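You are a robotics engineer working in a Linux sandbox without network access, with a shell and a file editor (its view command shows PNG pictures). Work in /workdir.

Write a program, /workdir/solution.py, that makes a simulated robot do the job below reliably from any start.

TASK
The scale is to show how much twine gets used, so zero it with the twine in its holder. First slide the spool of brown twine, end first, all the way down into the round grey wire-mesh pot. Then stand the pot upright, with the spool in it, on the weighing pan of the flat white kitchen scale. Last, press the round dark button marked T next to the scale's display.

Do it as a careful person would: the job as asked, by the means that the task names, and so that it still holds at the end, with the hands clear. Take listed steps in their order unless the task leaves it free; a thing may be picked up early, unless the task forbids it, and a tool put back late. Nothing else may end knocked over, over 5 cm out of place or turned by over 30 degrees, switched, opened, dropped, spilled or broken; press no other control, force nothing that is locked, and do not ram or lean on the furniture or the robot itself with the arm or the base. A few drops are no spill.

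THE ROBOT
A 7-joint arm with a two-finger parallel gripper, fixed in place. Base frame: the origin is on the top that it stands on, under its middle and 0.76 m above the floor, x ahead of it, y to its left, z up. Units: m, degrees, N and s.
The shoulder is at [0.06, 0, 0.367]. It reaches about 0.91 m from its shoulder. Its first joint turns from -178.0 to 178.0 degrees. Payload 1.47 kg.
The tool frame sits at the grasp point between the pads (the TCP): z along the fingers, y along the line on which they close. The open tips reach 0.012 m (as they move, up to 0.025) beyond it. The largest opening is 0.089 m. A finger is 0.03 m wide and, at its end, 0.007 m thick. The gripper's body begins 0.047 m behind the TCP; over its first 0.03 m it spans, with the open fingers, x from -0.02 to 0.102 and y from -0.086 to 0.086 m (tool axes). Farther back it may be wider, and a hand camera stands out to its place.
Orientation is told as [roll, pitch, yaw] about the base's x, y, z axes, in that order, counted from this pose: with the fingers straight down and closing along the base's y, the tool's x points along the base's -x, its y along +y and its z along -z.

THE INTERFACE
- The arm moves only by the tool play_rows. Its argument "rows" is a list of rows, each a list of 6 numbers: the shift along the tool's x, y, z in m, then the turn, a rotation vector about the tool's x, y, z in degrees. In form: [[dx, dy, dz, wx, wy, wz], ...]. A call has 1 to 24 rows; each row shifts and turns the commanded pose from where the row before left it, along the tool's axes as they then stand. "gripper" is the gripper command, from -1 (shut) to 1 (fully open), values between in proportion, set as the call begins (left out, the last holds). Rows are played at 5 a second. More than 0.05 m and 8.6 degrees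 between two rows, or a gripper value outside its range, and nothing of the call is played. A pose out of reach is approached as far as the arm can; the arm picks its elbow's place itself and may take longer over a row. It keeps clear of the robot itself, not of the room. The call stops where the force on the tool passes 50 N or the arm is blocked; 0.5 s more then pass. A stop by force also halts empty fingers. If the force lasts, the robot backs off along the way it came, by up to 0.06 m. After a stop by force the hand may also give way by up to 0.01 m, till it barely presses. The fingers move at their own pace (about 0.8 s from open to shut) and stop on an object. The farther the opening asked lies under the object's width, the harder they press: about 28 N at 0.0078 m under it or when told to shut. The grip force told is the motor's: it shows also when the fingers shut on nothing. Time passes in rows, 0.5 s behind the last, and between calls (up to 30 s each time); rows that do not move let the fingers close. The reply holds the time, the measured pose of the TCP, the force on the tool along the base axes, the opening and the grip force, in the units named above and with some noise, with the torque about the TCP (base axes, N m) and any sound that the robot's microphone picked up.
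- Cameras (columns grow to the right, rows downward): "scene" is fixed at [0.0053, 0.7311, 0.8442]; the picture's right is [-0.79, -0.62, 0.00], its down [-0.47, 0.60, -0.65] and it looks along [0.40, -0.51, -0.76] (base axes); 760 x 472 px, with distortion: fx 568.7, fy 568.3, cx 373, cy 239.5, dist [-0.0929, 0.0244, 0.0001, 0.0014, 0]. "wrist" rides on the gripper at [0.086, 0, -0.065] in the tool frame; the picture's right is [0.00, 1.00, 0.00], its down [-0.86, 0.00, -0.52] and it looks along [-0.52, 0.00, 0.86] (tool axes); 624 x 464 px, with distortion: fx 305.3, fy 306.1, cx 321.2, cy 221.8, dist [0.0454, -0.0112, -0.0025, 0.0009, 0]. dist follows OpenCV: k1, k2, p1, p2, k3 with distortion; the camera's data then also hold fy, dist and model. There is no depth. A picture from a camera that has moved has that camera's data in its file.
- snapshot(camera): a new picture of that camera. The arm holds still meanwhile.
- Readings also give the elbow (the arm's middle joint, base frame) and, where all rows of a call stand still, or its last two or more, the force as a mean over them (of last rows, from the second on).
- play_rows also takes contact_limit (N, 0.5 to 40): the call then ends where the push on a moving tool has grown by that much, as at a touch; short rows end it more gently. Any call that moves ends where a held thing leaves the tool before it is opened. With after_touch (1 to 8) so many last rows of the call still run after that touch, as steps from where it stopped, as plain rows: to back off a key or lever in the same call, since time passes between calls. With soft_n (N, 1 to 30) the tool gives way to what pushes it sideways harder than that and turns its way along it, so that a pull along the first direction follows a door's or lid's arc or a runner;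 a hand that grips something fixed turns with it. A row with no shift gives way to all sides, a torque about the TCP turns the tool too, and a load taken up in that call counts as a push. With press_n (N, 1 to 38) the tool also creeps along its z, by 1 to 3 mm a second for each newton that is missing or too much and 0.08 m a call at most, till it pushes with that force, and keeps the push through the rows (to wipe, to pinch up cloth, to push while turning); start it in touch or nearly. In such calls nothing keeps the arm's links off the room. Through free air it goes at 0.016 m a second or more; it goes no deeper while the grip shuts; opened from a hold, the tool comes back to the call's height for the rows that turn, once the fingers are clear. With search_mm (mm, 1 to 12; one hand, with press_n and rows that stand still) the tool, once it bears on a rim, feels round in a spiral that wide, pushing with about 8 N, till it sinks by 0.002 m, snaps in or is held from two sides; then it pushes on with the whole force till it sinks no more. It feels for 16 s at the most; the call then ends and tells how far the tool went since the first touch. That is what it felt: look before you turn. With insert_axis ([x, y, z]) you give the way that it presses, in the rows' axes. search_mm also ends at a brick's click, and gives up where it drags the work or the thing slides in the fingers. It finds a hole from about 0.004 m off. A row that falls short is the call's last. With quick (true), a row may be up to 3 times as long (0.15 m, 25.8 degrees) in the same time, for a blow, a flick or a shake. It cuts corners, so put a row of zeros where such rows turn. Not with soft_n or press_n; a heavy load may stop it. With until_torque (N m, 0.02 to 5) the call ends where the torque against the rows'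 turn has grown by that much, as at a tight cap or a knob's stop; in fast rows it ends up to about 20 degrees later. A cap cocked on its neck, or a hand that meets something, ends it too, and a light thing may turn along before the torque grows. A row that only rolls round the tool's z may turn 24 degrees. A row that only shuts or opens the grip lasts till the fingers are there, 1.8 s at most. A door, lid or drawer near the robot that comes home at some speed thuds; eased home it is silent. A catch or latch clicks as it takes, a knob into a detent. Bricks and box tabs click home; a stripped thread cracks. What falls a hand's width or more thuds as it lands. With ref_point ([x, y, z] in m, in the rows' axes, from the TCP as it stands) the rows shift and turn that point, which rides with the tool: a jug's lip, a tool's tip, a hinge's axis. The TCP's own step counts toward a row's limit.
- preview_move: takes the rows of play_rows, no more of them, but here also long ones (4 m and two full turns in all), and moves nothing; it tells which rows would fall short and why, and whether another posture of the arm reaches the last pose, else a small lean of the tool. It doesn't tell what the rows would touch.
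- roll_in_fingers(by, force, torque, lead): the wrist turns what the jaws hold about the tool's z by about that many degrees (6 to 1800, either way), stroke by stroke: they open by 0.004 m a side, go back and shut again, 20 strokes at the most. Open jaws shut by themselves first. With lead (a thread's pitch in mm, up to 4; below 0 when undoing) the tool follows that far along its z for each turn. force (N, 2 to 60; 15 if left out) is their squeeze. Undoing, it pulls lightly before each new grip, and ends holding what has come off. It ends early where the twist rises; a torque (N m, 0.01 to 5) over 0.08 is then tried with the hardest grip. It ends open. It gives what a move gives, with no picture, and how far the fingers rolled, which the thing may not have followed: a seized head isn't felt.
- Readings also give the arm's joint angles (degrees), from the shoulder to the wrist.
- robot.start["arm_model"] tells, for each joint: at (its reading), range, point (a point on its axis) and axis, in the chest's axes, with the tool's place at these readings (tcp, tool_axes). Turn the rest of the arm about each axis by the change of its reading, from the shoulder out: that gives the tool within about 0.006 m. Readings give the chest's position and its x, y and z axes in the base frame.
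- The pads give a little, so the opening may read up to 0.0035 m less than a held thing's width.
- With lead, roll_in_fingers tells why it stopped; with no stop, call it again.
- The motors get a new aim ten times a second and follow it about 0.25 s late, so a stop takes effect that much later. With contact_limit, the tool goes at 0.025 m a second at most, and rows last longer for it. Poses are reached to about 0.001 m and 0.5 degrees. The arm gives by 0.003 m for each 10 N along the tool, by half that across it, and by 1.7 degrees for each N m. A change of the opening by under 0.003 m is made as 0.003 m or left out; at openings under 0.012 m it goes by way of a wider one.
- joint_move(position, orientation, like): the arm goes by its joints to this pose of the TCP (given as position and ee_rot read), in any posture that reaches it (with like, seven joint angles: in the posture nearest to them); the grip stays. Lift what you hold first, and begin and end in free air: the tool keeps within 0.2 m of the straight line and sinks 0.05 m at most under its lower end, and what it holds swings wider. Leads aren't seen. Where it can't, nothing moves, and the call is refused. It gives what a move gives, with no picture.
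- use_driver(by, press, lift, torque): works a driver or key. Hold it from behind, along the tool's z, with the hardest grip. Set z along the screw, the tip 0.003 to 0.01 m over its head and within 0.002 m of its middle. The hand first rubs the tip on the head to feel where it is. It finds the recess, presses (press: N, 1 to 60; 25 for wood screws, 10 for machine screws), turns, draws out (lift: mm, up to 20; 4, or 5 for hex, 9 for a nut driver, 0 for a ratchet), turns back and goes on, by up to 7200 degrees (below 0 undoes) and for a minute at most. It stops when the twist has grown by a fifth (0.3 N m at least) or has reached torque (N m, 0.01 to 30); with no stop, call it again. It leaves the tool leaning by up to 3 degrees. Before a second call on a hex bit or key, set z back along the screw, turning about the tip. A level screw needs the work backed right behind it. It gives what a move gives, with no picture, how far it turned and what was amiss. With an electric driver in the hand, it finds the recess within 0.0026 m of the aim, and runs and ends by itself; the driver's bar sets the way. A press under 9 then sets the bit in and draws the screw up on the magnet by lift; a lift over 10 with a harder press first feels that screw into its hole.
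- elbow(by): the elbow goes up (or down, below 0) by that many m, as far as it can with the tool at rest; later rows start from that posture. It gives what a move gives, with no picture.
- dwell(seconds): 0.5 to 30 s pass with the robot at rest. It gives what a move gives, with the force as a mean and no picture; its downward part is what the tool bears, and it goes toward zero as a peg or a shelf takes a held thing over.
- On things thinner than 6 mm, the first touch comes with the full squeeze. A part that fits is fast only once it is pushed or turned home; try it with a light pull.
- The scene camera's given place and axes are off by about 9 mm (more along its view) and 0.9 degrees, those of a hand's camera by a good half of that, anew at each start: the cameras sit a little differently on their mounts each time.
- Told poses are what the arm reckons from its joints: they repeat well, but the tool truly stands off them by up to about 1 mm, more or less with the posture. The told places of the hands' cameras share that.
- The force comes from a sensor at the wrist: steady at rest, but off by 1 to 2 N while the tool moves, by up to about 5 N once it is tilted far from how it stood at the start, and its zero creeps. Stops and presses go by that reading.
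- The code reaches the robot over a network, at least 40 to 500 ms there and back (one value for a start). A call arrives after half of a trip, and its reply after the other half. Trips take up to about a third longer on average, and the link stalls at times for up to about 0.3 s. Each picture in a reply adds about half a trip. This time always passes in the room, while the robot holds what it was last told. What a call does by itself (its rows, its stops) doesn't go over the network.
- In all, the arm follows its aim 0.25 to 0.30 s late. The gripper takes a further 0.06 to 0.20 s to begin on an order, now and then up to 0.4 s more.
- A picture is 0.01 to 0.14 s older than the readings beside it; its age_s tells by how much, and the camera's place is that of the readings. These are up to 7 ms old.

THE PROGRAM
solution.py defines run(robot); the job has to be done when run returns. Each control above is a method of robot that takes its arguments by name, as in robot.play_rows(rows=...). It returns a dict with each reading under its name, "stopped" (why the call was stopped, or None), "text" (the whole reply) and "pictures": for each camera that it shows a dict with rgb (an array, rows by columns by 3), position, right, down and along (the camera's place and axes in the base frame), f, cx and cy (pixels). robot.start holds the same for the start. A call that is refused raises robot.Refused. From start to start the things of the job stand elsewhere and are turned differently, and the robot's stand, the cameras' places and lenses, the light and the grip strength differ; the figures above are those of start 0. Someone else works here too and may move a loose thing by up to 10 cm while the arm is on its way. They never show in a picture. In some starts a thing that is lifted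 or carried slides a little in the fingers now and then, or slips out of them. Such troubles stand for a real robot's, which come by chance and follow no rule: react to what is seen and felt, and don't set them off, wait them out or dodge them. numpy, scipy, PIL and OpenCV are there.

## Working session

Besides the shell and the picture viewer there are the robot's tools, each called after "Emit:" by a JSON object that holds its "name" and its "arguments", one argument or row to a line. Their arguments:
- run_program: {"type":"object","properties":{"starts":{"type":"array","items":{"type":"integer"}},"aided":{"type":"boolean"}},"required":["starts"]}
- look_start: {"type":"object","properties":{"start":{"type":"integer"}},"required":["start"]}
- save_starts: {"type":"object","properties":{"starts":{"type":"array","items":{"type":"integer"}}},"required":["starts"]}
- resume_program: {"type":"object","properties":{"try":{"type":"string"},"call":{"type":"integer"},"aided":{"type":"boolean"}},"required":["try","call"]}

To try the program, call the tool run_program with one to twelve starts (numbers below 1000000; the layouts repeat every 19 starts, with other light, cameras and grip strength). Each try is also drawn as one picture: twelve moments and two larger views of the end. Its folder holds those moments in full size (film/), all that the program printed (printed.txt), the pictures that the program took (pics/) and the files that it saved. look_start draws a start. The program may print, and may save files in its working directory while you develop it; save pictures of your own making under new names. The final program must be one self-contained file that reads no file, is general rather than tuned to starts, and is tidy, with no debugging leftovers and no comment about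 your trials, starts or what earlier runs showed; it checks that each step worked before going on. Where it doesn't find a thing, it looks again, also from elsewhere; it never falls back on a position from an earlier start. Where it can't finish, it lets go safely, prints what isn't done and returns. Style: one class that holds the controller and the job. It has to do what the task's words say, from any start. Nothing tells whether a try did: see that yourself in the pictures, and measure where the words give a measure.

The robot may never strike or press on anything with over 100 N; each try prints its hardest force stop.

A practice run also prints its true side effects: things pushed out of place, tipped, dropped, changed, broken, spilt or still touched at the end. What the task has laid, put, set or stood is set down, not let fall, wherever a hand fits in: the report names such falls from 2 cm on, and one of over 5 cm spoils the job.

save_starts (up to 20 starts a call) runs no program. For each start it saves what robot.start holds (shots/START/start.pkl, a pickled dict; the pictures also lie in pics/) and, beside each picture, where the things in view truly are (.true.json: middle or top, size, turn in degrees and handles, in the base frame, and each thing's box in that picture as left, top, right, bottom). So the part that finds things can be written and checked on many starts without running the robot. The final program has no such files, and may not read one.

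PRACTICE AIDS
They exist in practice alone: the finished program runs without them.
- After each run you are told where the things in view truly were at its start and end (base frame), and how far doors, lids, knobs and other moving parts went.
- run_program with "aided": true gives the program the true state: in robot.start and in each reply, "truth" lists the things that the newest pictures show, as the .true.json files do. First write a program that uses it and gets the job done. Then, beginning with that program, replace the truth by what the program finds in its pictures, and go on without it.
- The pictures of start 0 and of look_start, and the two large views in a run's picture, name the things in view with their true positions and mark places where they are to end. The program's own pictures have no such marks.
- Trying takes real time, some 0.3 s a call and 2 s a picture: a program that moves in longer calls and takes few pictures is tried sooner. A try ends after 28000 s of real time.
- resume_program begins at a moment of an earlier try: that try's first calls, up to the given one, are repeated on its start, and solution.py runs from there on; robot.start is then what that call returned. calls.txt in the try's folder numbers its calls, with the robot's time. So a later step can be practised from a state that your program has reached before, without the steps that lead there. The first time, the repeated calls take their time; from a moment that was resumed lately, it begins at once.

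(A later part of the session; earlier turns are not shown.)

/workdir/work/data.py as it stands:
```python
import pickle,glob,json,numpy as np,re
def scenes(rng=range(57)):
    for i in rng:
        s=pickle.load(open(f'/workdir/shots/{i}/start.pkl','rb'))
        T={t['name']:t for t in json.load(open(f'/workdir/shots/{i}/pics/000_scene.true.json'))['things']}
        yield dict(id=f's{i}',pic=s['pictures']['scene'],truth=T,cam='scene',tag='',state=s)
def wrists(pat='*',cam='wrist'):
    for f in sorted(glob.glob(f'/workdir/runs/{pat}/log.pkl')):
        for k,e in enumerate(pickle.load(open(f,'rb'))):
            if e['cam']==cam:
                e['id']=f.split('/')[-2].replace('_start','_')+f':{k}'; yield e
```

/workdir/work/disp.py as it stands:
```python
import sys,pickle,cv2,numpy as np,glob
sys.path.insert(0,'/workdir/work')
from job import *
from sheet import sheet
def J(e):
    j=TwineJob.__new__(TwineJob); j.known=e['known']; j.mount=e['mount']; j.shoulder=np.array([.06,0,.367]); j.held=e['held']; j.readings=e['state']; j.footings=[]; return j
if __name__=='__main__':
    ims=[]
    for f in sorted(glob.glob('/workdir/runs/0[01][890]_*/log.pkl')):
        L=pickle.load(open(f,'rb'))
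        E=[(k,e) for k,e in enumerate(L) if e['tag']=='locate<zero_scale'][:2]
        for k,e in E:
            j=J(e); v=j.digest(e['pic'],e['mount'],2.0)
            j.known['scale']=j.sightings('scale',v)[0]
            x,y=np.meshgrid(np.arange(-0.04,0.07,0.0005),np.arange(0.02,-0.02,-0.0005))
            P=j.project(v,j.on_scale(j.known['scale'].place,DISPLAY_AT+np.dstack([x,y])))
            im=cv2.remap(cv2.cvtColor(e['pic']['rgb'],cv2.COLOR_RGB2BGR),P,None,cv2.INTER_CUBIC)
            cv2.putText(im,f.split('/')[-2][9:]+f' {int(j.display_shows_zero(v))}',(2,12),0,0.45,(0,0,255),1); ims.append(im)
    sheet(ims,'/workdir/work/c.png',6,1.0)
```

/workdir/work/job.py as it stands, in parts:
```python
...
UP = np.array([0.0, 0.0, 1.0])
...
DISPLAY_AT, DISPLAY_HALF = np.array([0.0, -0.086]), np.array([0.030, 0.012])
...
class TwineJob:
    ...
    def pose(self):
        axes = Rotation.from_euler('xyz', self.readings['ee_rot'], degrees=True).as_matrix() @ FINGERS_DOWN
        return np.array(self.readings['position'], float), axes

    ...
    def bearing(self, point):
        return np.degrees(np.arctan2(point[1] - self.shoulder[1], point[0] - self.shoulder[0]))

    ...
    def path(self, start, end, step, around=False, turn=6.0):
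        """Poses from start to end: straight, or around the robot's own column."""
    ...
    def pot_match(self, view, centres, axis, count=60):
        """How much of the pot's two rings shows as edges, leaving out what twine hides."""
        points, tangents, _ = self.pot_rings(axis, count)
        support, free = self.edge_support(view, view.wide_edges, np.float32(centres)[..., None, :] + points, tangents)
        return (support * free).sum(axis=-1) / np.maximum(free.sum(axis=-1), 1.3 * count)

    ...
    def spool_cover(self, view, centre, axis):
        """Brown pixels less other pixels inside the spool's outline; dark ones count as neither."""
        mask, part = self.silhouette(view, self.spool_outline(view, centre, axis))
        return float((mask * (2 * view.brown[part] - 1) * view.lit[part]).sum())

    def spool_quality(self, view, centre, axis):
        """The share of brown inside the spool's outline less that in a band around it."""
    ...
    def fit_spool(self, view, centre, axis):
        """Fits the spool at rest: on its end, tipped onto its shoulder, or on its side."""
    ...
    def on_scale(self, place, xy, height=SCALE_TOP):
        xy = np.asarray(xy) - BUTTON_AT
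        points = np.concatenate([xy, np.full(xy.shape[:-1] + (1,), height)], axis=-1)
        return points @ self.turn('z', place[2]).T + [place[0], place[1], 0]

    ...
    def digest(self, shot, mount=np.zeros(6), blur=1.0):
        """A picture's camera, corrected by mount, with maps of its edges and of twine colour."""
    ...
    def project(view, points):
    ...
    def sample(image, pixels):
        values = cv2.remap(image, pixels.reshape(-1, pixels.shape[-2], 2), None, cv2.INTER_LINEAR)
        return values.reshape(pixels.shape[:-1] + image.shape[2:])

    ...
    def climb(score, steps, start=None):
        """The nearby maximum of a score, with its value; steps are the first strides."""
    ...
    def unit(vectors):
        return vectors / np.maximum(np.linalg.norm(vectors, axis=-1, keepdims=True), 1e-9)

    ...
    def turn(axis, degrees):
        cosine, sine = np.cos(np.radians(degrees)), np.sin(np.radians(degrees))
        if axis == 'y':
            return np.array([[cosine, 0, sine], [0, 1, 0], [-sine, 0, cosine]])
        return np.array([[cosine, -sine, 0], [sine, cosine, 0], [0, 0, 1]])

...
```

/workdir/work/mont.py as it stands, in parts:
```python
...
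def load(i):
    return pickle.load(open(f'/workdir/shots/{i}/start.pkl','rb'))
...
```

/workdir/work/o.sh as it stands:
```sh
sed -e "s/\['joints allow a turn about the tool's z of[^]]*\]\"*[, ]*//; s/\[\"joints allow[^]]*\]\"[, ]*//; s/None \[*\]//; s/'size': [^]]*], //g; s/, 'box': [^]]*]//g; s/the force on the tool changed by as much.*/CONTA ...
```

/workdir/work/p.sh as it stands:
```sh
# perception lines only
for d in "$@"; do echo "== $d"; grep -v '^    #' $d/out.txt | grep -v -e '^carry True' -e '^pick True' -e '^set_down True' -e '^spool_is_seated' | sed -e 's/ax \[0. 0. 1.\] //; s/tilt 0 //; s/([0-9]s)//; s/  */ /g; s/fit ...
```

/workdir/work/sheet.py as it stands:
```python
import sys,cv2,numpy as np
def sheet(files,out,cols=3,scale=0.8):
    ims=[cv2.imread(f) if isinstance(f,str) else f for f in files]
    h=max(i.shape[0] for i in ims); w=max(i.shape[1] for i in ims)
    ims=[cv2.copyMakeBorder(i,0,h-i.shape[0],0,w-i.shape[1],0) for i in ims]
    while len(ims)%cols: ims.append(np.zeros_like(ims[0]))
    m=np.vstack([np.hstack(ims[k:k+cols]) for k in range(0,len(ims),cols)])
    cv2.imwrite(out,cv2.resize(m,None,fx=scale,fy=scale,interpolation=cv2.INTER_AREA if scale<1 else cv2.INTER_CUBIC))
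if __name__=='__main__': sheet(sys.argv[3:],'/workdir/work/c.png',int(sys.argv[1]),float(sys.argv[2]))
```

View /workdir/work/c.png

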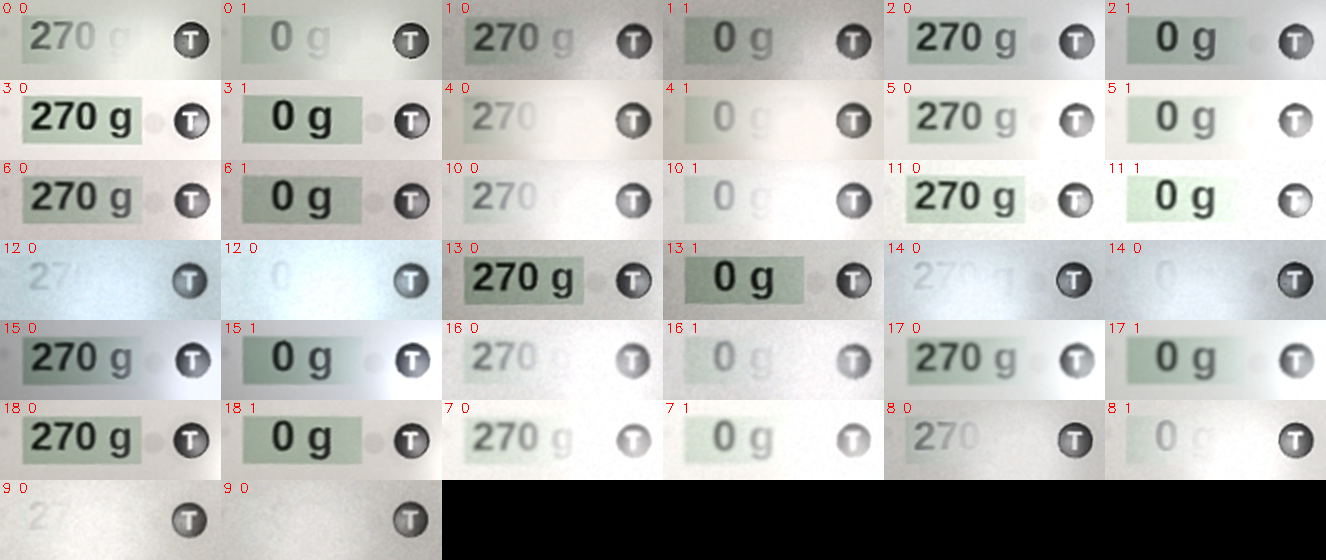

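```bash
cd /workdir; bash work/p.sh runs/010_start{7,10,14} | grep -v -e '^press' -e '^display' -e 'locate scale' -e 'm 0.00 err .*off' | cut -c1-130; for i in 8 9 11 12 13 15 16 17 18; do bash work/p.sh runs/010_start$i | grep -e == -e ^held -e ^past -e ^plan -e still -e preview -e stopped -e False | grep -v display | tr '\n' ' ' | cut -c1-420; echo; done
```

```text
== runs/010_start7
locate pot [ 0.384 -0.1 0.049] m 0.82 err [-2. -8.1 0. ] 
calibrate (([-6.2, 1. , -3.4]), ([-0.04, -0.23, -0.04]), 'pot [ 0.385 -0.093 0.049] m 0.82 err [-0.9 -0.5 0. ] tilt 0') 
locate pot [ 0.385 -0.092 0.049] m 0.84 err [-1. -0.2 0. ] 
locate spool [ 0.28 -0.089 0.056] m 0.95 err [-1.9 -1.5 0. ] 
plan_pick ('spool', ('lean', -10, 'spins', 2, 0)) 
look_again spool [ 0.279 -0.089 0.056] m 0.94 err [-2.9 -0.6 0. ] 
still_there (True, 0.93) 
held [ 0.387 -0.092 0.168] ax [ 0. -0. 1.] m 0.00 err [-0.8 -0.1 0.4] tilt 1 
past [ 0.385 -0.092 0.049] m 0.78 err [-1.5 -0.3 0. ] 
slide_in True 
locate pot [ 0.385 -0.093 0.049] m 0.86 err [-1.8 -1. 0. ] 
freely [ 0.379 -0.092 0.058] m 0.86 err [-7. -0. -2.1] off [-6.2 1. -2.1] 
plan_pick ('pot', ('lean', 0, 'spins', -4, 0)) 
look_again pot [ 0.385 -0.093 0.049] m 0.85 err [-1.7 -0.7 0. ] 
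still_there (True_, 0.5) 
locate pot [0.744 0.017 0.072] ax [ 0.15 -0.01 0.99] m 0.86 err [-6.4 0.1 5.4] 
freely [0.745 0.017 0.083] ax [ 0.15 -0.01 0.99] m 0.80 err [-3.7 -0.7 4.7] off [ 1.7 0.2 -0.7] 
plan_pick ('pot', ('lean', 10, 'spins', 4, 0)) 
look_again pot [0.745 0.017 0.073] ax [0.17 0.04 0.99] m 0.78 err [-4.6 0. 6.1] 
still_there (True_, 0.26) 
locate pot [0.749 0.016 0.067] m 0.85 err [-1.5 -1.2 0. ] 
freely [0.745 0.014 0.078] m 0.87 err [-3.7 -0.8 -0.3] off [-4.1 -1.6 -0.3] 
locate pot [0.75 0.016 0.067] m 0.86 err [-1. -1.2 0. ] 
freely [0.745 0.014 0.076] m 0.88 err [-4.2 -1.1 -2.3] off [-5.2 -1.9 -2.3] 
== runs/010_start10
locate pot [ 0.591 -0.012 0.049] m 0.89 err [10. -1.3 0. ] 
calibrate (([-0.5, 6. , 19.2]), ([-0.2 , 0.01, 0.01]), 'pot [ 0.58 -0.011 0.049] m 0.89 err [-1.3 -0.4 0. ] tilt 0') 
locate pot [ 0.58 -0.011 0.049] m 0.90 err [-1.3 -0.4 0. ] 
locate spool [0.229 0.015 0.056] m 0.96 err [-2.8 -2. 0. ] 
plan_pick ('spool', ('lean', -25, 'spins', 5, 0)) 
look_again spool [0.23 0.016 0.056] m 0.91 err [-2.2 -1.3 0. ] 
still_there (True, 0.88) 
note_slip None 
carry False 
locate pot [ 0.58 -0.011 0.049] m 0.89 err [-1.1 -0.2 0. ] 
locate spool [0.36 0.014 0.056] m 0.97 err [-1.8 -1.6 0. ] 
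plan_pick ('spool', ('lean', 0, 'spins', -3, 0)) 
look_again spool [0.36 0.015 0.056] m 0.93 err [-2.2 -1.3 0. ] 
still_there (False, 0.03) 
pick False 
locate pot [ 0.58 -0.011 0.049] m 0.90 err [-1.3 -0.2 0. ] 
locate spool [ 0.377 -0.034 0.032] ax [ 0.35 -0.94 0. ] m 0.95 err [-2.6 -0.7 -0.5] tilt 90 
plan_pick ('spool', ('lean', 55, 'spins', -56, 0)) 
look_again spool [ 0.379 -0.036 0.032] ax [ 0.34 -0.94 -0. ] m 0.95 err [-0.6 -3.4 -0.5] tilt 90 
still_there (True, 0.87) 
note_slip None 
pick False 
locate pot [ 0.58 -0.012 0.049] m 0.90 err [-1.1 -0.6 0. ] 
locate spool [ 0.373 -0.035 0.032] ax [-0.37 0.93 0. ] m 0.94 err [-2.2 -0.7 0.5] tilt 90 
plan_pick ('spool', ('lean', 55, 'spins', -54, 0)) 
look_again spool [ 0.375 -0.037 0.032] ax [-0.37 0.93 0. ] m 0.95 err [-0.1 -3.4 0.5] tilt 90 
still_there (True, 0.84) 
held [ 0.583 -0.012 0.165] ax [-0.08 -0. 1. ] m 0.00 err [ 1.8 -0.8 -0.8] tilt 178 
find_pot_past_spool None 
slide_in False 
set_aside None 
locate pot [ 0.58 -0.011 0.049] m 0.86 err [-1.1 -0.5 0. ] 
locate spool [0.462 0.006 0.056] m 0.96 err [-2.7 -0.7 0. ] tilt 180 
plan_pick ('spool', ('lean', 0, 'spins', -1, 0)) 
look_again spool [0.462 0.006 0.056] m 0.94 err [-3.2 -0.8 0. ] tilt 180 
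still_there (True, 0.89) 
note_slip None 
carry False 
locate pot [ 0.58 -0.011 0.049] m 0.87 err [-0.7 -0.4 0. ] 
locate spool [0.464 0.007 0.056] m 0.96 err [-2.7 -1.5 0. ] tilt 180 
plan_pick ('spool', ('lean', 0, 'spins', -1, 0)) 
look_again spool [0.464 0.007 0.056] m 0.94 err [-3.4 -1.2 0. ] tilt 180 
still_there (True, 0.89) 
held [ 0.581 -0.011 0.168] ax [ 0.01 -0. 1. ] m 0.00 err [-1.2 0.1 -0.1] tilt 180 
past [ 0.579 -0.011 0.049] m 0.72 err [-1.5 -0.2 0. ] 
slide_in True 
locate pot [ 0.581 -0.011 0.049] m 0.84 err [-1.8 -0.3 0. ] 
freely [ 0.578 -0.012 0.06 ] m 0.91 err [-4.1 -0.7 0.3] tilt 180 off [-3.3 -0.4 0.3] 
plan_pick ('pot', ('lean', 15, 'spins', 1, 0)) 
look_again pot [ 0.581 -0.012 0.049] m 0.87 err [-1.8 -0.7 0. ] 
still_there (True_, 0.57) 
locate pot [0.802 0.018 0.067] m 0.88 err [-1.5 -0.2 0. ] 
freely [0.801 0.019 0.077] m 0.89 err [-2. 0.5 -1.2] tilt 180 off [-1.5 0.7 -1.2] 
locate pot [0.802 0.019 0.067] m 0.88 err [-1.5 0.6 0. ] 
freely [0.801 0.019 0.077] m 0.89 err [-2. 1.2 -1.4] tilt 180 off [-1.5 0.6 -1.4] 
    #27 play_ 47.8 [0.4245, 0.0118, 0.1448] [0.1, -25.8, -176.1] F [-0.1, -0.8, 0.7] w 0.052 0.0 q [0, 18, 2, 126, -2, 62, 0] stop
    #61 play_ 95.7 [0.3969, -0.0848, 0.0742] [0.1, -35.2, 110.2] F [0.4, -1.3, 1.5] w 0.052 0.2 q [-18, 28, -8, 130, 33, 56, 16] s
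    #105 play_ 170.4 [0.4701, 0.0045, 0.1409] [-0.1, -0.2, 179.8] F [-0.5, -0.2, -0.4] w 0.0524 0.1 q [-2, 9, 3, 141, -1, 30, 1] s
== runs/010_start14
locate pot [0.354 0.432 0.049] m 0.87 err [0.4 8. 0. ] 
calibrate (([ 3.8, 5.7, -1.3]), ([-0.17, 0.01, -0.05]), 'pot [0.352 0.424 0.049] m 0.87 err [-1.6 0.5 0. ] tilt 0') 
locate pot [0.352 0.424 0.049] m 0.89 err [-1.8 0.5 0. ] 
locate spool [0.194 0.194 0.056] m 0.96 err [-0.9 -1.1 0. ] 
plan_pick ('spool', ('lean', -10, 'spins', -25, 0)) 
look_again spool [0.194 0.195 0.056] m 0.94 err [-0.9 -0.5 0. ] 
still_there (False, 0.13) 
pick False 
locate pot [0.352 0.424 0.049] m 0.89 err [-1.7 0.5 0. ] 
locate spool [0.199 0.144 0.033] ax [ 0.07 -1. 0. ] m 0.92 err [-0.5 -2.2 -0.5] tilt 90 
plan_pick ('spool', ('lean', -55, 'spins', 62, -59)) 
look_again spool [0.199 0.147 0.032] ax [ 0.08 -1. -0. ] m 0.95 err [-0. 1. -0.5] tilt 90 
still_there (True, 0.91) 
held [0.352 0.424 0.166] ax [ 0.01 -0. 1. ] m 0.00 err [-0.9 0.1 -2.4] tilt 180 
past [0.092 0.637 0.056] ax [-0.15 0.14 0.98] m 0.70 err [-261.5 213.4 7.2] 
slide_in False 
set_aside None 
locate pot [0.357 0.437 0.049] m 0.87 err [-1.7 -0.1 0. ] 
locate spool [0.287 0.333 0.056] m 0.96 err [-1.5 -0.7 0. ] tilt 180 
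plan_pick ('spool', ('lean', 0, 'spins', 4, 0)) 
look_again spool [0.286 0.334 0.056] m 0.96 err [-1.7 -0.3 0. ] tilt 180 
still_there (True, 0.94) 
held [0.359 0.438 0.169] ax [0.01 0.01 1. ] m 0.00 err [0. 0.7 0.7] tilt 180 
past [0.357 0.438 0.049] m 0.72 err [-1.8 0.8 0. ] 
slide_in True 
locate pot [0.358 0.438 0.049] m 0.83 err [-1. 0. 0.] 
freely [0.354 0.431 0.057] m 0.92 err [-3.1 -3.5 -3.5] tilt 180 off [-4.2 -6.6 -3.5] 
plan_pick ('pot', ('lean', 15, 'spins', 4, 0)) 
look_again pot [0.358 0.439 0.049] m 0.86 err [-0.6 0.6 0. ] 
still_there (True_, 0.58) 
locate pot [0.545 0.575 0.067] m 0.88 err [-1.9 1.1 0. ] 
freely [0.542 0.572 0.076] m 0.95 err [-2. 0. -2.] tilt 180 off [-3.1 -3. -2. ] 
== runs/010_start8 plan_pick ('spool', ('lean', 0, 'spins', 3, 0))  still_there (True, 0.91)  held [ 0.469 -0.347 0.168] ax [ 0.02 -0.02 1. ] m 0.00 err [ 0.7 -0.4 -0.6]  past [ 0.468 -0.346 0.049] m 0.77 err [0.2 1.6 0. ]  plan_pick ('pot', ('lean', 15, 'spins', 0, 0))  still_there (True_, 0.6)  

== runs/010_start9 plan_pick ('spool', ('lean', 0, 'spins', 12, 0))  still_there (True, 0.89)  held [0.363 0.27 0.167] ax [0.01 0. 1. ] m 0.00 err [-0.3 -0.7 -1. ] tilt 1  past [0.361 0.27 0.049] m 0.69 err [0.2 0. 0. ]  plan_pick ('pot', ('lean', 15, 'spins', -2, 0))  still_there (True_, 0.54)  

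== runs/010_start11 plan_pick ('spool', ('lean', 0, 'spins', 0, 0))  still_there (True, 0.92)  held [ 0.155 -0.266 0.168] ax [-0.01 0.02 1. ] m 0.00 err [-0.2 -0. 0.1] tilt 1  past [ 0.154 -0.266 0.049] m 0.72 err [-0.5 -1.8 0. ]  plan_pick ('pot', ('lean', 0, 'spins', 0, 0))  still_there (True_, 0.56)  

== runs/010_start12 plan_pick ('spool', ('lean', 0, 'spins', 0, 0))  still_there (True, 0.88)  held [0.261 0.345 0.167] ax [-0.01 -0.02 1. ] m 0.00 err [-0.8 -0.5 0. ]  past [0.261 0.344 0.049] m 0.74 err [ 1. -0.1 0. ]  plan_pick ('pot', ('lean', 15, 'spins', 0, 0))  still_there (True_, 0.58)  

== runs/010_start13 plan_pick ('spool', ('lean', -15, 'spins', 3, 0))  still_there (True, 0.9)  held [0.323 0.161 0.166] ax [0.01 0.01 1. ] m 0.00 err [-0.1 -0.3 -0.8] tilt 1  past [0.322 0.161 0.049] m 0.80 err [-1.2 1. 0. ]  plan_pick ('pot', ('lean', 0, 'spins', -1, 0))  still_there (True_, 0.41)  

== runs/010_start15 plan_pick ('spool', ('lean', -10, 'spins', -3, 0))  still_there (True, 0.92)  held [ 0.455 -0.395 0.17 ] ax [ 0.01 -0.01 1. ] m 0.00 err [-0.4 0.6 -0. ] tilt 1  past [ 0.454 -0.393 0.049] m 0.84 err [-1.3 1. 0. ]  plan_pick ('pot', ('lean', 10, 'spins', 5, 0))  still_there (True_, 0.54)  

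== runs/010_start16 plan_pick ('spool', ('lean', 0, 'spins', -4, 0))  still_there (True, 0.91)  held [0.064 0.286 0.169] ax [-0. 0.04 1. ] m 0.00 err [-0.2 1.2 2.1]  past [0.065 0.286 0.049] m 0.74 err [0.6 1.6 0. ]  held [0.064 0.286 0.169] ax [ 0.01 -0.02 1. ] m 0.00 err [0.4 1.1 1.7] tilt 4  past [0.064 0.285 0.049] m 0.68 err [0.5 0.5 0. ]  plan_pick ('pot', ('lean', 5, 'spins', 31, 0))  still_there (True_, 0.53)

== runs/010_start17 plan_pick ('spool', ('lean', 0, 'spins', -3, 0))  still_there (True, 0.88)  held [0.375 0.064 0.169] ax [-0.01 -0.01 1. ] m 0.00 err [ 0. -0.1 1.4]  past [0.375 0.064 0.049] m 0.73 err [1. 0.6 0. ]  plan_pick ('pot', ('lean', 10, 'spins', -21, 0))  still_there (True_, 0.64)  

== runs/010_start18 plan_pick ('spool', ('lean', -20, 'spins', 9, 0))  still_there (True, 0.94)  held [0.211 0.141 0.166] ax [0.01 0.01 1. ] m 0.00 err [-0.1 -0.7 -0.1] tilt 1  past [0.208 0.139 0.049] m 0.73 err [-1.2 -0.9 0. ]  plan_pick ('pot', ('lean', -15, 'spins', -3, 0))  still_there (True_, 0.42)      #18 preview would fall short: row 3 (row 3: the arm would meet the robot's body; short by 0.033 m and 0.0 deg
```

```bash
cd /workdir; bash work/o.sh runs/010_start14/out.txt 150 | sed -n '/^plan_pick.*-55/,/^locate pot/p' | cut -c1-140; python3 - <<'E'
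import pickle
L=pickle.load(open('/workdir/runs/010_start16/log.pkl','rb'))
for e in L:
    if e['tag'].startswith('slide_in'): print(e['truth']['cord spool'])
L=pickle.load(open('/workdir/runs/010_start14/log.pkl','rb'))
print([ (k,e['tag']) for k,e in enumerate(L) if 'slide' in e['tag']]); print(L[10]['truth']['cord spool'])
L=pickle.load(open('/workdir/runs/010_start7/log.pkl','rb'))
print([ (k,e['tag']) for k,e in enumerate(L)][11:17]); print(L[13]['truth']['pen pot'])
E
python3 - <<'E'
import sys,pickle,cv2
sys.path.insert(0,'/workdir/work')
from sheet import sheet
ims=[]
for r,ks in (('010_start14',[12]),('010_start10',[20]),('009_start5',[13]),('010_start7',[13]),('010_start16',[8,9])):
    L=pickle.load(open(f'/workdir/runs/{r}/log.pkl','rb'))
    if r in('010_start14','010_start10'): ks=[k for k,e in enumerate(L) if 'slide' in e['tag']][:1]
    for k in ks:
        im=cv2.cvtColor(L[k]['pic']['rgb'],cv2.COLOR_RGB2BGR); cv2.putText(im,f"{r} {k} {L[k]['tag']}",(5,20),0,0.6,(0,255,255),2); ims.append(im)
sheet(ims,'/workdir/work/c.png',3,0.7)
E
```

```text
plan_pick ('spool',('lean',-55,'spins',62,-59)) (0s)
    #36 play_ 64.2 [0.2193,0.0664,0.2398] [-24.6,32.6,-99.9] F [0.6,1.6,0.0] w 0.0888 0.0 q [31,-50,-50,167,-2,73,-85]  
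    #37 play_ 66.6 [0.2192,0.0662,0.0984] [-24.6,32.6,-99.9] F [0.5,1.6,-0.3] w 0.0888 0.0 q [78,-22,-99,170,7,37,-110]  
    #38 pic 11 wrist look_again<pick
look_again spool [0.199 0.147 0.032] ax [ 0.08 -1.   -0.  ] m 0.95 err [-0.   1.  -0.5] tilt 90 (0s)
    #39 play_ 67.8 [0.2197,0.0696,0.0982] [-24.5,32.5,-99.9] F [0.4,1.5,-0.3] w 0.0888 0.0 q [79,-23,-99,170,8,36,-110]  
    #40 play_ 71.3 [0.2048,0.0944,0.0389] [-24.6,32.6,-100.0] F [0.4,1.4,-0.3] w 0.0888 0.0 q [114,-35,-134,170,1,16,-108]  
    #41 pic 12 wrist pick<fill_pot
still_there (True,0.91) (0s)
    #42 play_ 73.5 [0.2047,0.0943,0.0388] [-24.5,32.5,-99.9] F [0.6,1.5,-0.2] w 0.064 28.3 q [114,-35,-134,170,1,16,-108]  
    #43 play_ 74.8 [0.2042,0.0946,0.0741] [-24.2,32.5,-99.7] F [0.6,1.5,-1.7] w 0.064 27.5 q [96,-27,-114,173,6,25,-108]  
pick True (1s)
    #44 play_ 77.0 [0.2046,0.0945,0.2208] [-24.2,32.4,-99.6] F [0.5,1.4,-2.0] w 0.064 28.4 q [33,-52,-49,173,-2,67,-83]  
    #45 play_ 82.5 [0.3419,0.3278,0.22] [-5.4,-33.0,-159.7] F [0.1,0.5,-1.2] w 0.064 27.8 q [48,23,-8,105,19,82,13]  
    #46 play_ 84.8 [0.36,0.4237,0.2205] [-0.2,-55.0,176.0] F [0.0,1.3,-1.0] w 0.064 27.7 q [42,49,-6,71,38,105,35]  
    #47 play_ 85.7 [0.36,0.4234,0.2204] [-0.2,-54.9,176.0] F [0.1,1.4,-1.1] w 0.064 27.8 q [42,49,-6,71,38,105,35]  
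carry True (0s)
    #48 pic 13 wrist slide_in<fill_pot
measure_held_spool spool [0.352 0.424 0.166] ax [ 0.01 -0.    1.  ] m 0.00 err [-0.9  0.1 -2.4] tilt 180 (0s)
find_pot_past_spool pot [0.092 0.637 0.056] ax [-0.15  0.14  0.98] m 0.70 err [-261.5  213.4    7.2] tilt 0 (1s)
slide_in False (1s)
    #49 play_ 87.5 [0.3613,0.4232,0.22] [-0.3,-54.9,176.1] F [0.1,1.4,-1.1] w 0.064 28.2 q [42,50,-6,71,38,105,35]  
    #50 play_ 88.4 [0.3611,0.4231,0.2217] [-0.2,-54.9,176.0] F [0.1,1.3,-1.2] w 0.064 27.7 q [42,49,-6,71,38,105,35]  
    #51 play_ 89.2 [0.3592,0.4233,0.2236] [-0.2,-55.0,176.0] F [0.3,1.4,-1.1] w 0.064 27.8 q [42,49,-6,71,38,105,35]  
    #52 play_ 92.1 [0.2934,0.338,0.2242] [-0.3,-54.6,-124.3] F [-0.3,-0.2,-0.7] w 0.064 27.5 q [55,43,0,80,0,112,0]  
    #53 play_ 93.6 [0.2928,0.3384,0.1467] [-0.4,-54.6,-124.3] F [-0.3,-0.5,-0.6] w 0.064 28.2 q [56,50,-1,81,1,104,-1]  
carry True (0s)
    #54 play_ 96.2 [0.2923,0.3389,0.1088] [-0.3,-54.7,-124.4] F [-0.5,-0.7,1.5] w 0.064 28.0 q [56,54,-1,80,1,101,0] stopped in row 9: CONTA
    #55 play_ 97.9 [0.2923,0.3389,0.1088] [-0.3,-54.7,-124.4] F [-0.2,-0.3,1.0] w 0.0884 0.2 q [56,54,-1,80,1,101,0]  
    #56 play_ 99.7 [0.3134,0.3683,0.1595] [-0.3,-54.7,-124.4] F [-0.2,-0.4,0.7] w 0.0884 0.1 q [56,57,0,66,0,112,0]  
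set_down True (0s)
set_aside None (0s)
    #57 play_ 101.0 [0.3137,0.3679,0.2401] [-0.4,-54.6,-124.3] F [-0.1,-0.3,0.7] w 0.0884 0.1 q [55,50,0,63,0,121,0]  
    #58 play_ 103.7 [0.3526,0.423,0.2404] [-0.4,0.1,-124.5] F [-0.1,-0.3,-0.2] w 0.0884 0.1 q [54,14,1,114,0,52,0]  
    #59 pic 14 wrist locate<work
locate pot [0.357 0.437 0.049] ax [0. 0. 1.] m 0.87 err [-1.7 -0.1  0. ] tilt 0 (1s)
{'name': 'cord spool', 'centre': [0.064, 0.285, 0.167], 'size': [0.065, 0.064, 0.112], 'yaw': -2.0, 'tilt': 0, 'foot_top_z': [0.111, 0.224]}
{'name': 'cord spool', 'centre': [0.064, 0.285, 0.167], 'size': [0.065, 0.064, 0.112], 'yaw': -2.0, 'tilt': 4, 'foot_top_z': [0.108, 0.225]}
[(13, 'slide_in<fill_pot'), (18, 'slide_in<fill_pot')]
{'name': 'cord spool', 'centre': [0.199, 0.146, 0.033], 'size': [0.065, 0.064, 0.112], 'yaw': 5.0, 'tilt': 90, 'foot_top_z': [-0.009, 0.074]}
[(11, 'pick<move_pot_to_pan'), (12, 'move_pot_to_pan<work'), (13, 'locate<work'), (14, 'look_again<pick'), (15, 'pick<move_pot_to_pan'), (16, 'move_pot_to_pan<work')]
{'name': 'pen pot', 'centre': [0.75, 0.017, 0.067], 'size': [0.08, 0.08, 0.098], 'yaw': -77.0, 'tilt': 0, 'foot_top_z': [0.018, 0.116]}
```

View /workdir/work/c.png

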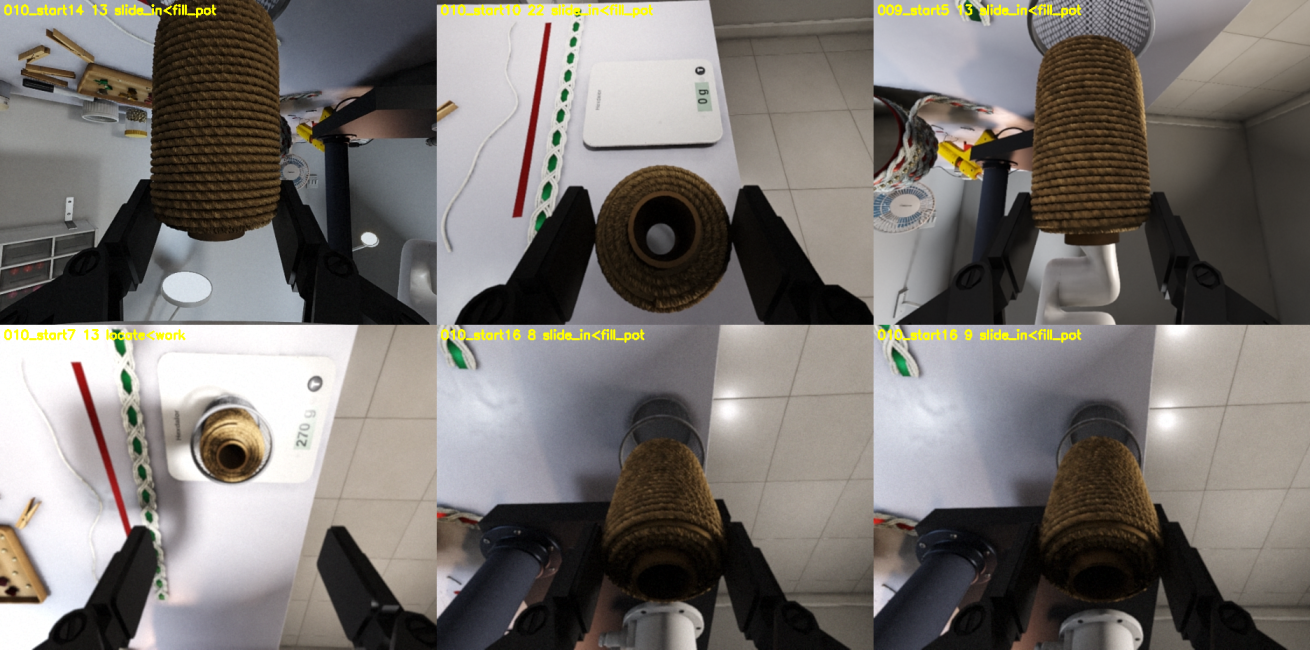

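```bash
cd /workdir; python3 - <<'E'
import sys,json,glob,pickle,numpy as np
sys.path.insert(0,'work')
L={}
for i in range(57):
    for cam in ('scene','wrist'):
        for t in json.load(open(f'shots/{i}/pics/000_{cam}.true.json'))['things']:
            L.setdefault(i%19,{}).setdefault(t['name'],t)
for i,T in L.items():
    s,p,c=[np.array(T[n]['centre'][:2]) for n in ('cord spool','pen pot','kitchen scale')]
    out=[]
    for n,t in T.items():
        if n in('cord spool','pen pot') or 'size' not in t or 'braid' in n: continue
        top=t.get('foot_top_z',[0,t['centre'][2]+t['size'][2]/2])[1]
        if top<0.03: continue
        q=np.array(t['centre'][:2]); r=max(t['size'][:2])/2
        d=min(np.linalg.norm(q-s),np.linalg.norm(q-p))-r
        if d<0.25: out.append(f"{n} r{r:.2f} h{top:.2f} gap s{np.linalg.norm(q-s)-r:.2f} p{np.linalg.norm(q-p)-r:.2f}")
    print(i,s,p,'; '.join(out))
pickle.dump(L,open('work/layouts.pkl','wb'))
E
```

```text
Traceback (most recent call last):
  File "<stdin>", line 13, in <module>
KeyError: 'centre'
```

```bash
cd /workdir; python3 - <<'E'
import sys,json,glob,pickle,numpy as np
sys.path.insert(0,'work')
L={}
for i in range(57):
    for cam in ('scene','wrist'):
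        for t in json.load(open(f'shots/{i}/pics/000_{cam}.true.json'))['things']:
            if 'centre' in t: L.setdefault(i%19,{}).setdefault(t['name'],t)
for i,T in L.items():
    s,p,c=[np.array(T[n]['centre'][:2]) for n in ('cord spool','pen pot','kitchen scale')]
    out=[]
    for n,t in T.items():
        if n in('cord spool','pen pot') or 'size' not in t or 'braid' in n: continue
        top=t.get('foot_top_z',[0,t['centre'][2]+t['size'][2]/2])[1]
        if top<0.03: continue
        q=np.array(t['centre'][:2]); r=max(t['size'][:2])/2
        d=min(np.linalg.norm(q-s),np.linalg.norm(q-p))-r
        if d<0.25: out.append(f"{n} r{r:.2f} h{top:.2f} gap s{np.linalg.norm(q-s)-r:.2f} p{np.linalg.norm(q-p)-r:.2f}")
    print(i,s,p,'; '.join(out))
pickle.dump(L,open('work/layouts.pkl','wb'))
E
```

```text
0 [0.212 0.221] [0.379 0.479] 
1 [ 0.313 -0.209] [ 0.429 -0.325] 
2 [ 0.34  -0.078] [0.405 0.034] 
3 [ 0.255 -0.187] [ 0.24  -0.354] Traceback (most recent call last):
  File "<stdin>", line 9, in <module>
KeyError: 'kitchen scale'
```

```bash
cd /workdir; python3 - <<'E'
import sys,json,glob,pickle,numpy as np
L={}
for i in range(57):
    for cam in ('scene','wrist'):
        for t in json.load(open(f'shots/{i}/pics/000_{cam}.true.json'))['things']:
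            if 'centre' in t: L.setdefault(i%19,{}).setdefault(t['name'],t)
import re
for f in glob.glob('runs/0[01][890]_*/log.pkl'):
    i=int(re.search(r'start(\d+)',f)[1])
    for n,t in pickle.load(open(f,'rb'))[3]['truth'].items(): L[i%19].setdefault(n,t)
names=set()
for i,T in L.items():
    s,p=[np.array(T[n]['centre'][:2]) for n in ('cord spool','pen pot')]
    out=[]
    for n,t in T.items():
        if n in('cord spool','pen pot') or 'size' not in t or 'braid' in n: continue
        top=t.get('foot_top_z',[0,t['centre'][2]+t['size'][2]/2])[1]
        if top<0.03: continue
        names.add(n)
        q=np.array(t['centre'][:2]); r=max(t['size'][:2])/2
        d=min(np.linalg.norm(q-s),np.linalg.norm(q-p))-r
        if d<0.22: out.append(f"{n[:16]} r{r:.2f} h{top:.2f} gap s{np.linalg.norm(q-s)-r:.2f} p{np.linalg.norm(q-p)-r:.2f}")
    print(i,s,p,'; '.join(out))
print(names); print(L[4].keys()); print(L[4]['kitchen scale tare button'])
pickle.dump(L,open('work/layouts.pkl','wb'))
E
```

```text
Traceback (most recent call last):
  File "<stdin>", line 17, in <module>
KeyError: 'centre'
```

```bash
cd /workdir; python3 - <<'E'
import sys,json,glob,pickle,numpy as np
L={}
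for i in range(57):
    for cam in ('scene','wrist'):
        for t in json.load(open(f'shots/{i}/pics/000_{cam}.true.json'))['things']:
            if 'centre' in t: L.setdefault(i%19,{}).setdefault(t['name'],t)
import re
for f in glob.glob('runs/0[01][890]_*/log.pkl'):
    i=int(re.search(r'start(\d+)',f)[1])
    for n,t in pickle.load(open(f,'rb'))[3]['truth'].items():
        if 'centre' in t: L[i%19].setdefault(n,t)
names=set()
for i,T in L.items():
    s,p=[np.array(T[n]['centre'][:2]) for n in ('cord spool','pen pot')]
    out=[]
    for n,t in T.items():
        if n in('cord spool','pen pot') or 'size' not in t or 'braid' in n: continue
        top=t.get('foot_top_z',[0,t['centre'][2]+t['size'][2]/2])[1]
        if top<0.03: continue
        names.add(n)
        q=np.array(t['centre'][:2]); r=max(t['size'][:2])/2
        d=min(np.linalg.norm(q-s),np.linalg.norm(q-p))-r
        if d<0.22: out.append(f"{n[:16]} r{r:.2f} h{top:.2f} gap s{np.linalg.norm(q-s)-r:.2f} p{np.linalg.norm(q-p)-r:.2f}")
    print(i,s,p,'; '.join(out))
print(names); print(L[4]['kitchen scale tare button'])
pickle.dump(L,open('work/layouts.pkl','wb'))
E
```

```text
0 [0.212 0.221] [0.379 0.479] 
1 [ 0.313 -0.209] [ 0.429 -0.325] 
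2 [ 0.34  -0.078] [0.405 0.034] 
3 [ 0.255 -0.187] [ 0.24  -0.354] 
4 [0.252 0.047] [ 0.631 -0.052] glue gun r0.10 h0.13 gap s0.16 p0.43
5 [0.429 0.32 ] [0.297 0.359] 
6 [ 0.429 -0.149] [ 0.375 -0.314] unfinished rope  r0.09 h0.18 gap s0.19 p0.36
7 [ 0.282 -0.088] [ 0.386 -0.092] 
8 [ 0.315 -0.344] [ 0.468 -0.348] 
9 [0.279 0.351] [0.361 0.27 ] 
10 [0.232 0.017] [ 0.581 -0.011] 
11 [ 0.343 -0.159] [ 0.155 -0.264] unfinished rope  r0.09 h0.18 gap s0.19 p0.39; glue gun r0.10 h0.13 gap s0.22 p0.33
12 [0.424 0.309] [0.26  0.344] 
13 [0.258 0.06 ] [0.323 0.16 ] 
14 [0.195 0.195] [0.354 0.424] 
15 [ 0.151 -0.214] [ 0.455 -0.394] 
16 [0.021 0.567] [0.064 0.284] 
17 [0.494 0.098] [0.374 0.063] unfinished rope  r0.09 h0.18 gap s0.19 p0.19; glue gun r0.10 h0.13 gap s0.24 p0.17
18 [-0.004 -0.184] [0.209 0.14 ] 
{'glue gun', 'ribbon reel', 'unfinished rope basket'}
{'name': 'kitchen scale tare button', 'centre': [0.9, -0.086, 0.019], 'handles': [[0.9, -0.086, 0.021]], 'moves': 'slides', 'axis': [0.0, 0.0, -1.0], 'now': -0.0, 'shut_open': [0.0, 0.002], 'box': [224, 179, 231, 185]}
```

```bash
cd /workdir; cat > work/prof.py <<'E'
import sys,pickle,cv2,numpy as np,glob
sys.path.insert(0,'/workdir/work')
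import job; from job import *
from disp import J
from data import wrists
np.set_printoptions(precision=4,suppress=True,linewidth=160)
S=[]
for e in wrists('0[01][890]_*'):
    if e['tag'] in('look_again<pick','pick<fill_pot') and 'spool' in e['known'] and not e['known']['spool'].in_pot and e['truth']['cord spool']['centre'][2]<.057:
        j=J(e); v=j.digest(e['pic'],e['mount'],2.0); k=e['known']['spool']
        if j.spool_quality(v,k.centre,k.axis)>0.8: S.append((j,v,k.centre,k.axis,e))
print(len(S))
def prof(x): return ((0.0145,0.056),(x[0],x[1]),(x[2],x[3]),(x[4],x[5]))
x=np.array([0.024,.049,.0305,.041,.032,.030])
for it in range(3):
    job.SPOOL_PROFILE=prof(x); S2=[]; err=[]
    for j,v,c,a,e in S:
        t=j.fit_spool(v,c,a); S2.append((j,v,t.centre,t.axis,e))
        d=t.centre-e['truth']['cord spool']['centre']; R=j.turn('z',j.bearing(c)); 
        if a[2]>.9: err.append(d@R)
    S=S2; print(x, 'radial/tang err',np.mean(err,0)*1e3,np.std(err,0)*1e3)
    def sc(x):
        job.SPOOL_PROFILE=prof(x); return sum(j.spool_cover(v,c,a) for j,v,c,a,e in S)
    print(sc(x)); x,s=j.climb(sc,[.001]*6,x); print(s)
print(x)
E
python3 work/prof.py
```

```text
55
[0.024  0.049  0.0305 0.041  0.032  0.03  ] radial/tang err [-1.5529 -0.4354  0.    ] [0.9655 0.7107 0.    ]
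1098943.8364257812
1104530.43359375
[0.0266 0.0477 0.0302 0.0424 0.0318 0.03  ] radial/tang err [-1.2448 -0.4383  0.    ] [0.9567 0.6988 0.    ]
1106336.0493164062
1107127.2119140625
[0.0279 0.0467 0.0302 0.0426 0.0317 0.0303] radial/tang err [-1.0738 -0.4371  0.    ] [0.9367 0.6913 0.    ]
1107638.3413085938
1107750.5786132812
[0.0282 0.0465 0.0301 0.0427 0.0317 0.0303]
```

```bash
cd /workdir; cat > work/tilt.py <<'E'
import sys,pickle,cv2,numpy as np,glob
sys.path.insert(0,'/workdir/work')
import job; from job import *
from disp import J
from data import wrists
out=[];ink=[]
for e in wrists('0[01][890]_*'):
    j=J(e)
    if e['tag'] in('locate<work','look_again<pick','locate<zero_scale') and 'pot' in e['known']:
        c=np.array(e['truth']['pen pot']['centre']); 
        if np.linalg.norm((j.pose()[0]-c)[:2])>.06: continue
        v=j.digest(e['pic'],e['mount'],2.0)
        sh=np.c_[np.eye(3)[:,:2],j.unit(c-v.origin)]
        x,m0=j.climb(lambda x:j.pot_match(v,c+sh@x,UP)-(x[2]/.12)**2,[.002,.002,.005])
        y,m1=j.climb(lambda x:j.pot_match(v,c+sh@x[:3],j.unit(np.array([x[3],x[4],1])))-(x[2]/.12)**2,[.002,.002,.005,.05,.05])
        out.append((round(m1-m0,3),round(m0,2),round(float(np.hypot(*y[3:])),2),e['id']))
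out.sort(reverse=True); print(len(out),[(float(a),float(b),c,d) for a,b,c,d in out[:8]], min(o[1] for o in out))
for f in sorted(glob.glob('/workdir/runs/0[01][890]_*/log.pkl')):
    L=pickle.load(open(f,'rb')); r=[]
    for e in [e for e in L if e['tag']=='locate<zero_scale'][:2]:
        j=J(e); view=j.digest(e['pic'],e['mount'],2.0); self=j
        x, y = np.meshgrid(np.arange(-0.029, 0.0291, 0.0005), np.arange(-0.009, 0.0091, 0.0005))
        points = self.on_scale(self.known['scale'].place, DISPLAY_AT + np.dstack([x, y]))
        shade = self.sample(view.shade, self.project(view, points))
        ink = cv2.morphologyEx(shade, cv2.MORPH_BLACKHAT, np.ones((11, 11), np.uint8)).mean(axis=0)
        X=x[0]; r.append([round(float(ink[(X>a)&(X<b)].mean()*100)) for a,b in((-.028,-.019),(-.016,-.004),(.004,.016),(.019,.028))])
    print(f.split('/')[-2][9:],r,end=' | ')
E
python3 work/tilt.py
```

```text
160 [(0.08, 0.84, 0.12, '010_9:15'), (0.072, 0.85, 0.13, '010_9:16'), (0.07, 0.85, 0.14, '010_9:18'), (0.07, 0.81, 0.14, '010_7:17'), (0.067, 0.88, 0.19, '009_4:16'), (0.065, 0.86, 0.12, '010_9:17'), (0.056, 0.86, 0.12, '010_9:19'), (0.055, 0.87, 0.13, '010_9:14')] 0.64
0 [[13, 8, 2, 0], [1, 12, 3, 0]] | 1 [[14, 12, 5, 3], [1, 18, 10, 0]] | 2 [[24, 18, 12, 10], [0, 28, 25, 0]] | 3 [[30, 25, 23, 29], [0, 45, 50, 0]] | 4 [[6, 6, 1, 0], [0, 7, 1, 0]] | 5 [[14, 14, 8, 5], [0, 20, 15, 0]] | 6 [[23, 21, 14, 15], [1, 37, 41, 0]] | 10 [[10, 5, 1, 0], [1, 8, 1, 0]] | 11 [[23, 18, 15, 16], [1, 31, 32, 0]] | 12 [[3, 1, 0, 0], [0, 1, 0, 0]] | 13 [[26, 26, 20, 26], [1, 41, 44, 1]] | 14 [[2, 1, 0, 1], [0, 1, 0, 0]] | 15 [[22, 20, 12, 10], [1, 31, 27, 0]] | 16 [[8, 5, 1, 0], [1, 9, 2, 0]] | 17 [[13, 13, 8, 6], [0, 20, 17, 0]] | 18 [[24, 22, 18, 24], [1, 38, 41, 0]] | 7 [[10, 8, 4, 2], [1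, 13, 7, 0]] | 8 [[9, 3, 1, 0], [1, 6, 1, 0]] | 9 [[2, 1, 1, 0], [0, 1, 1, 0]] | 
```

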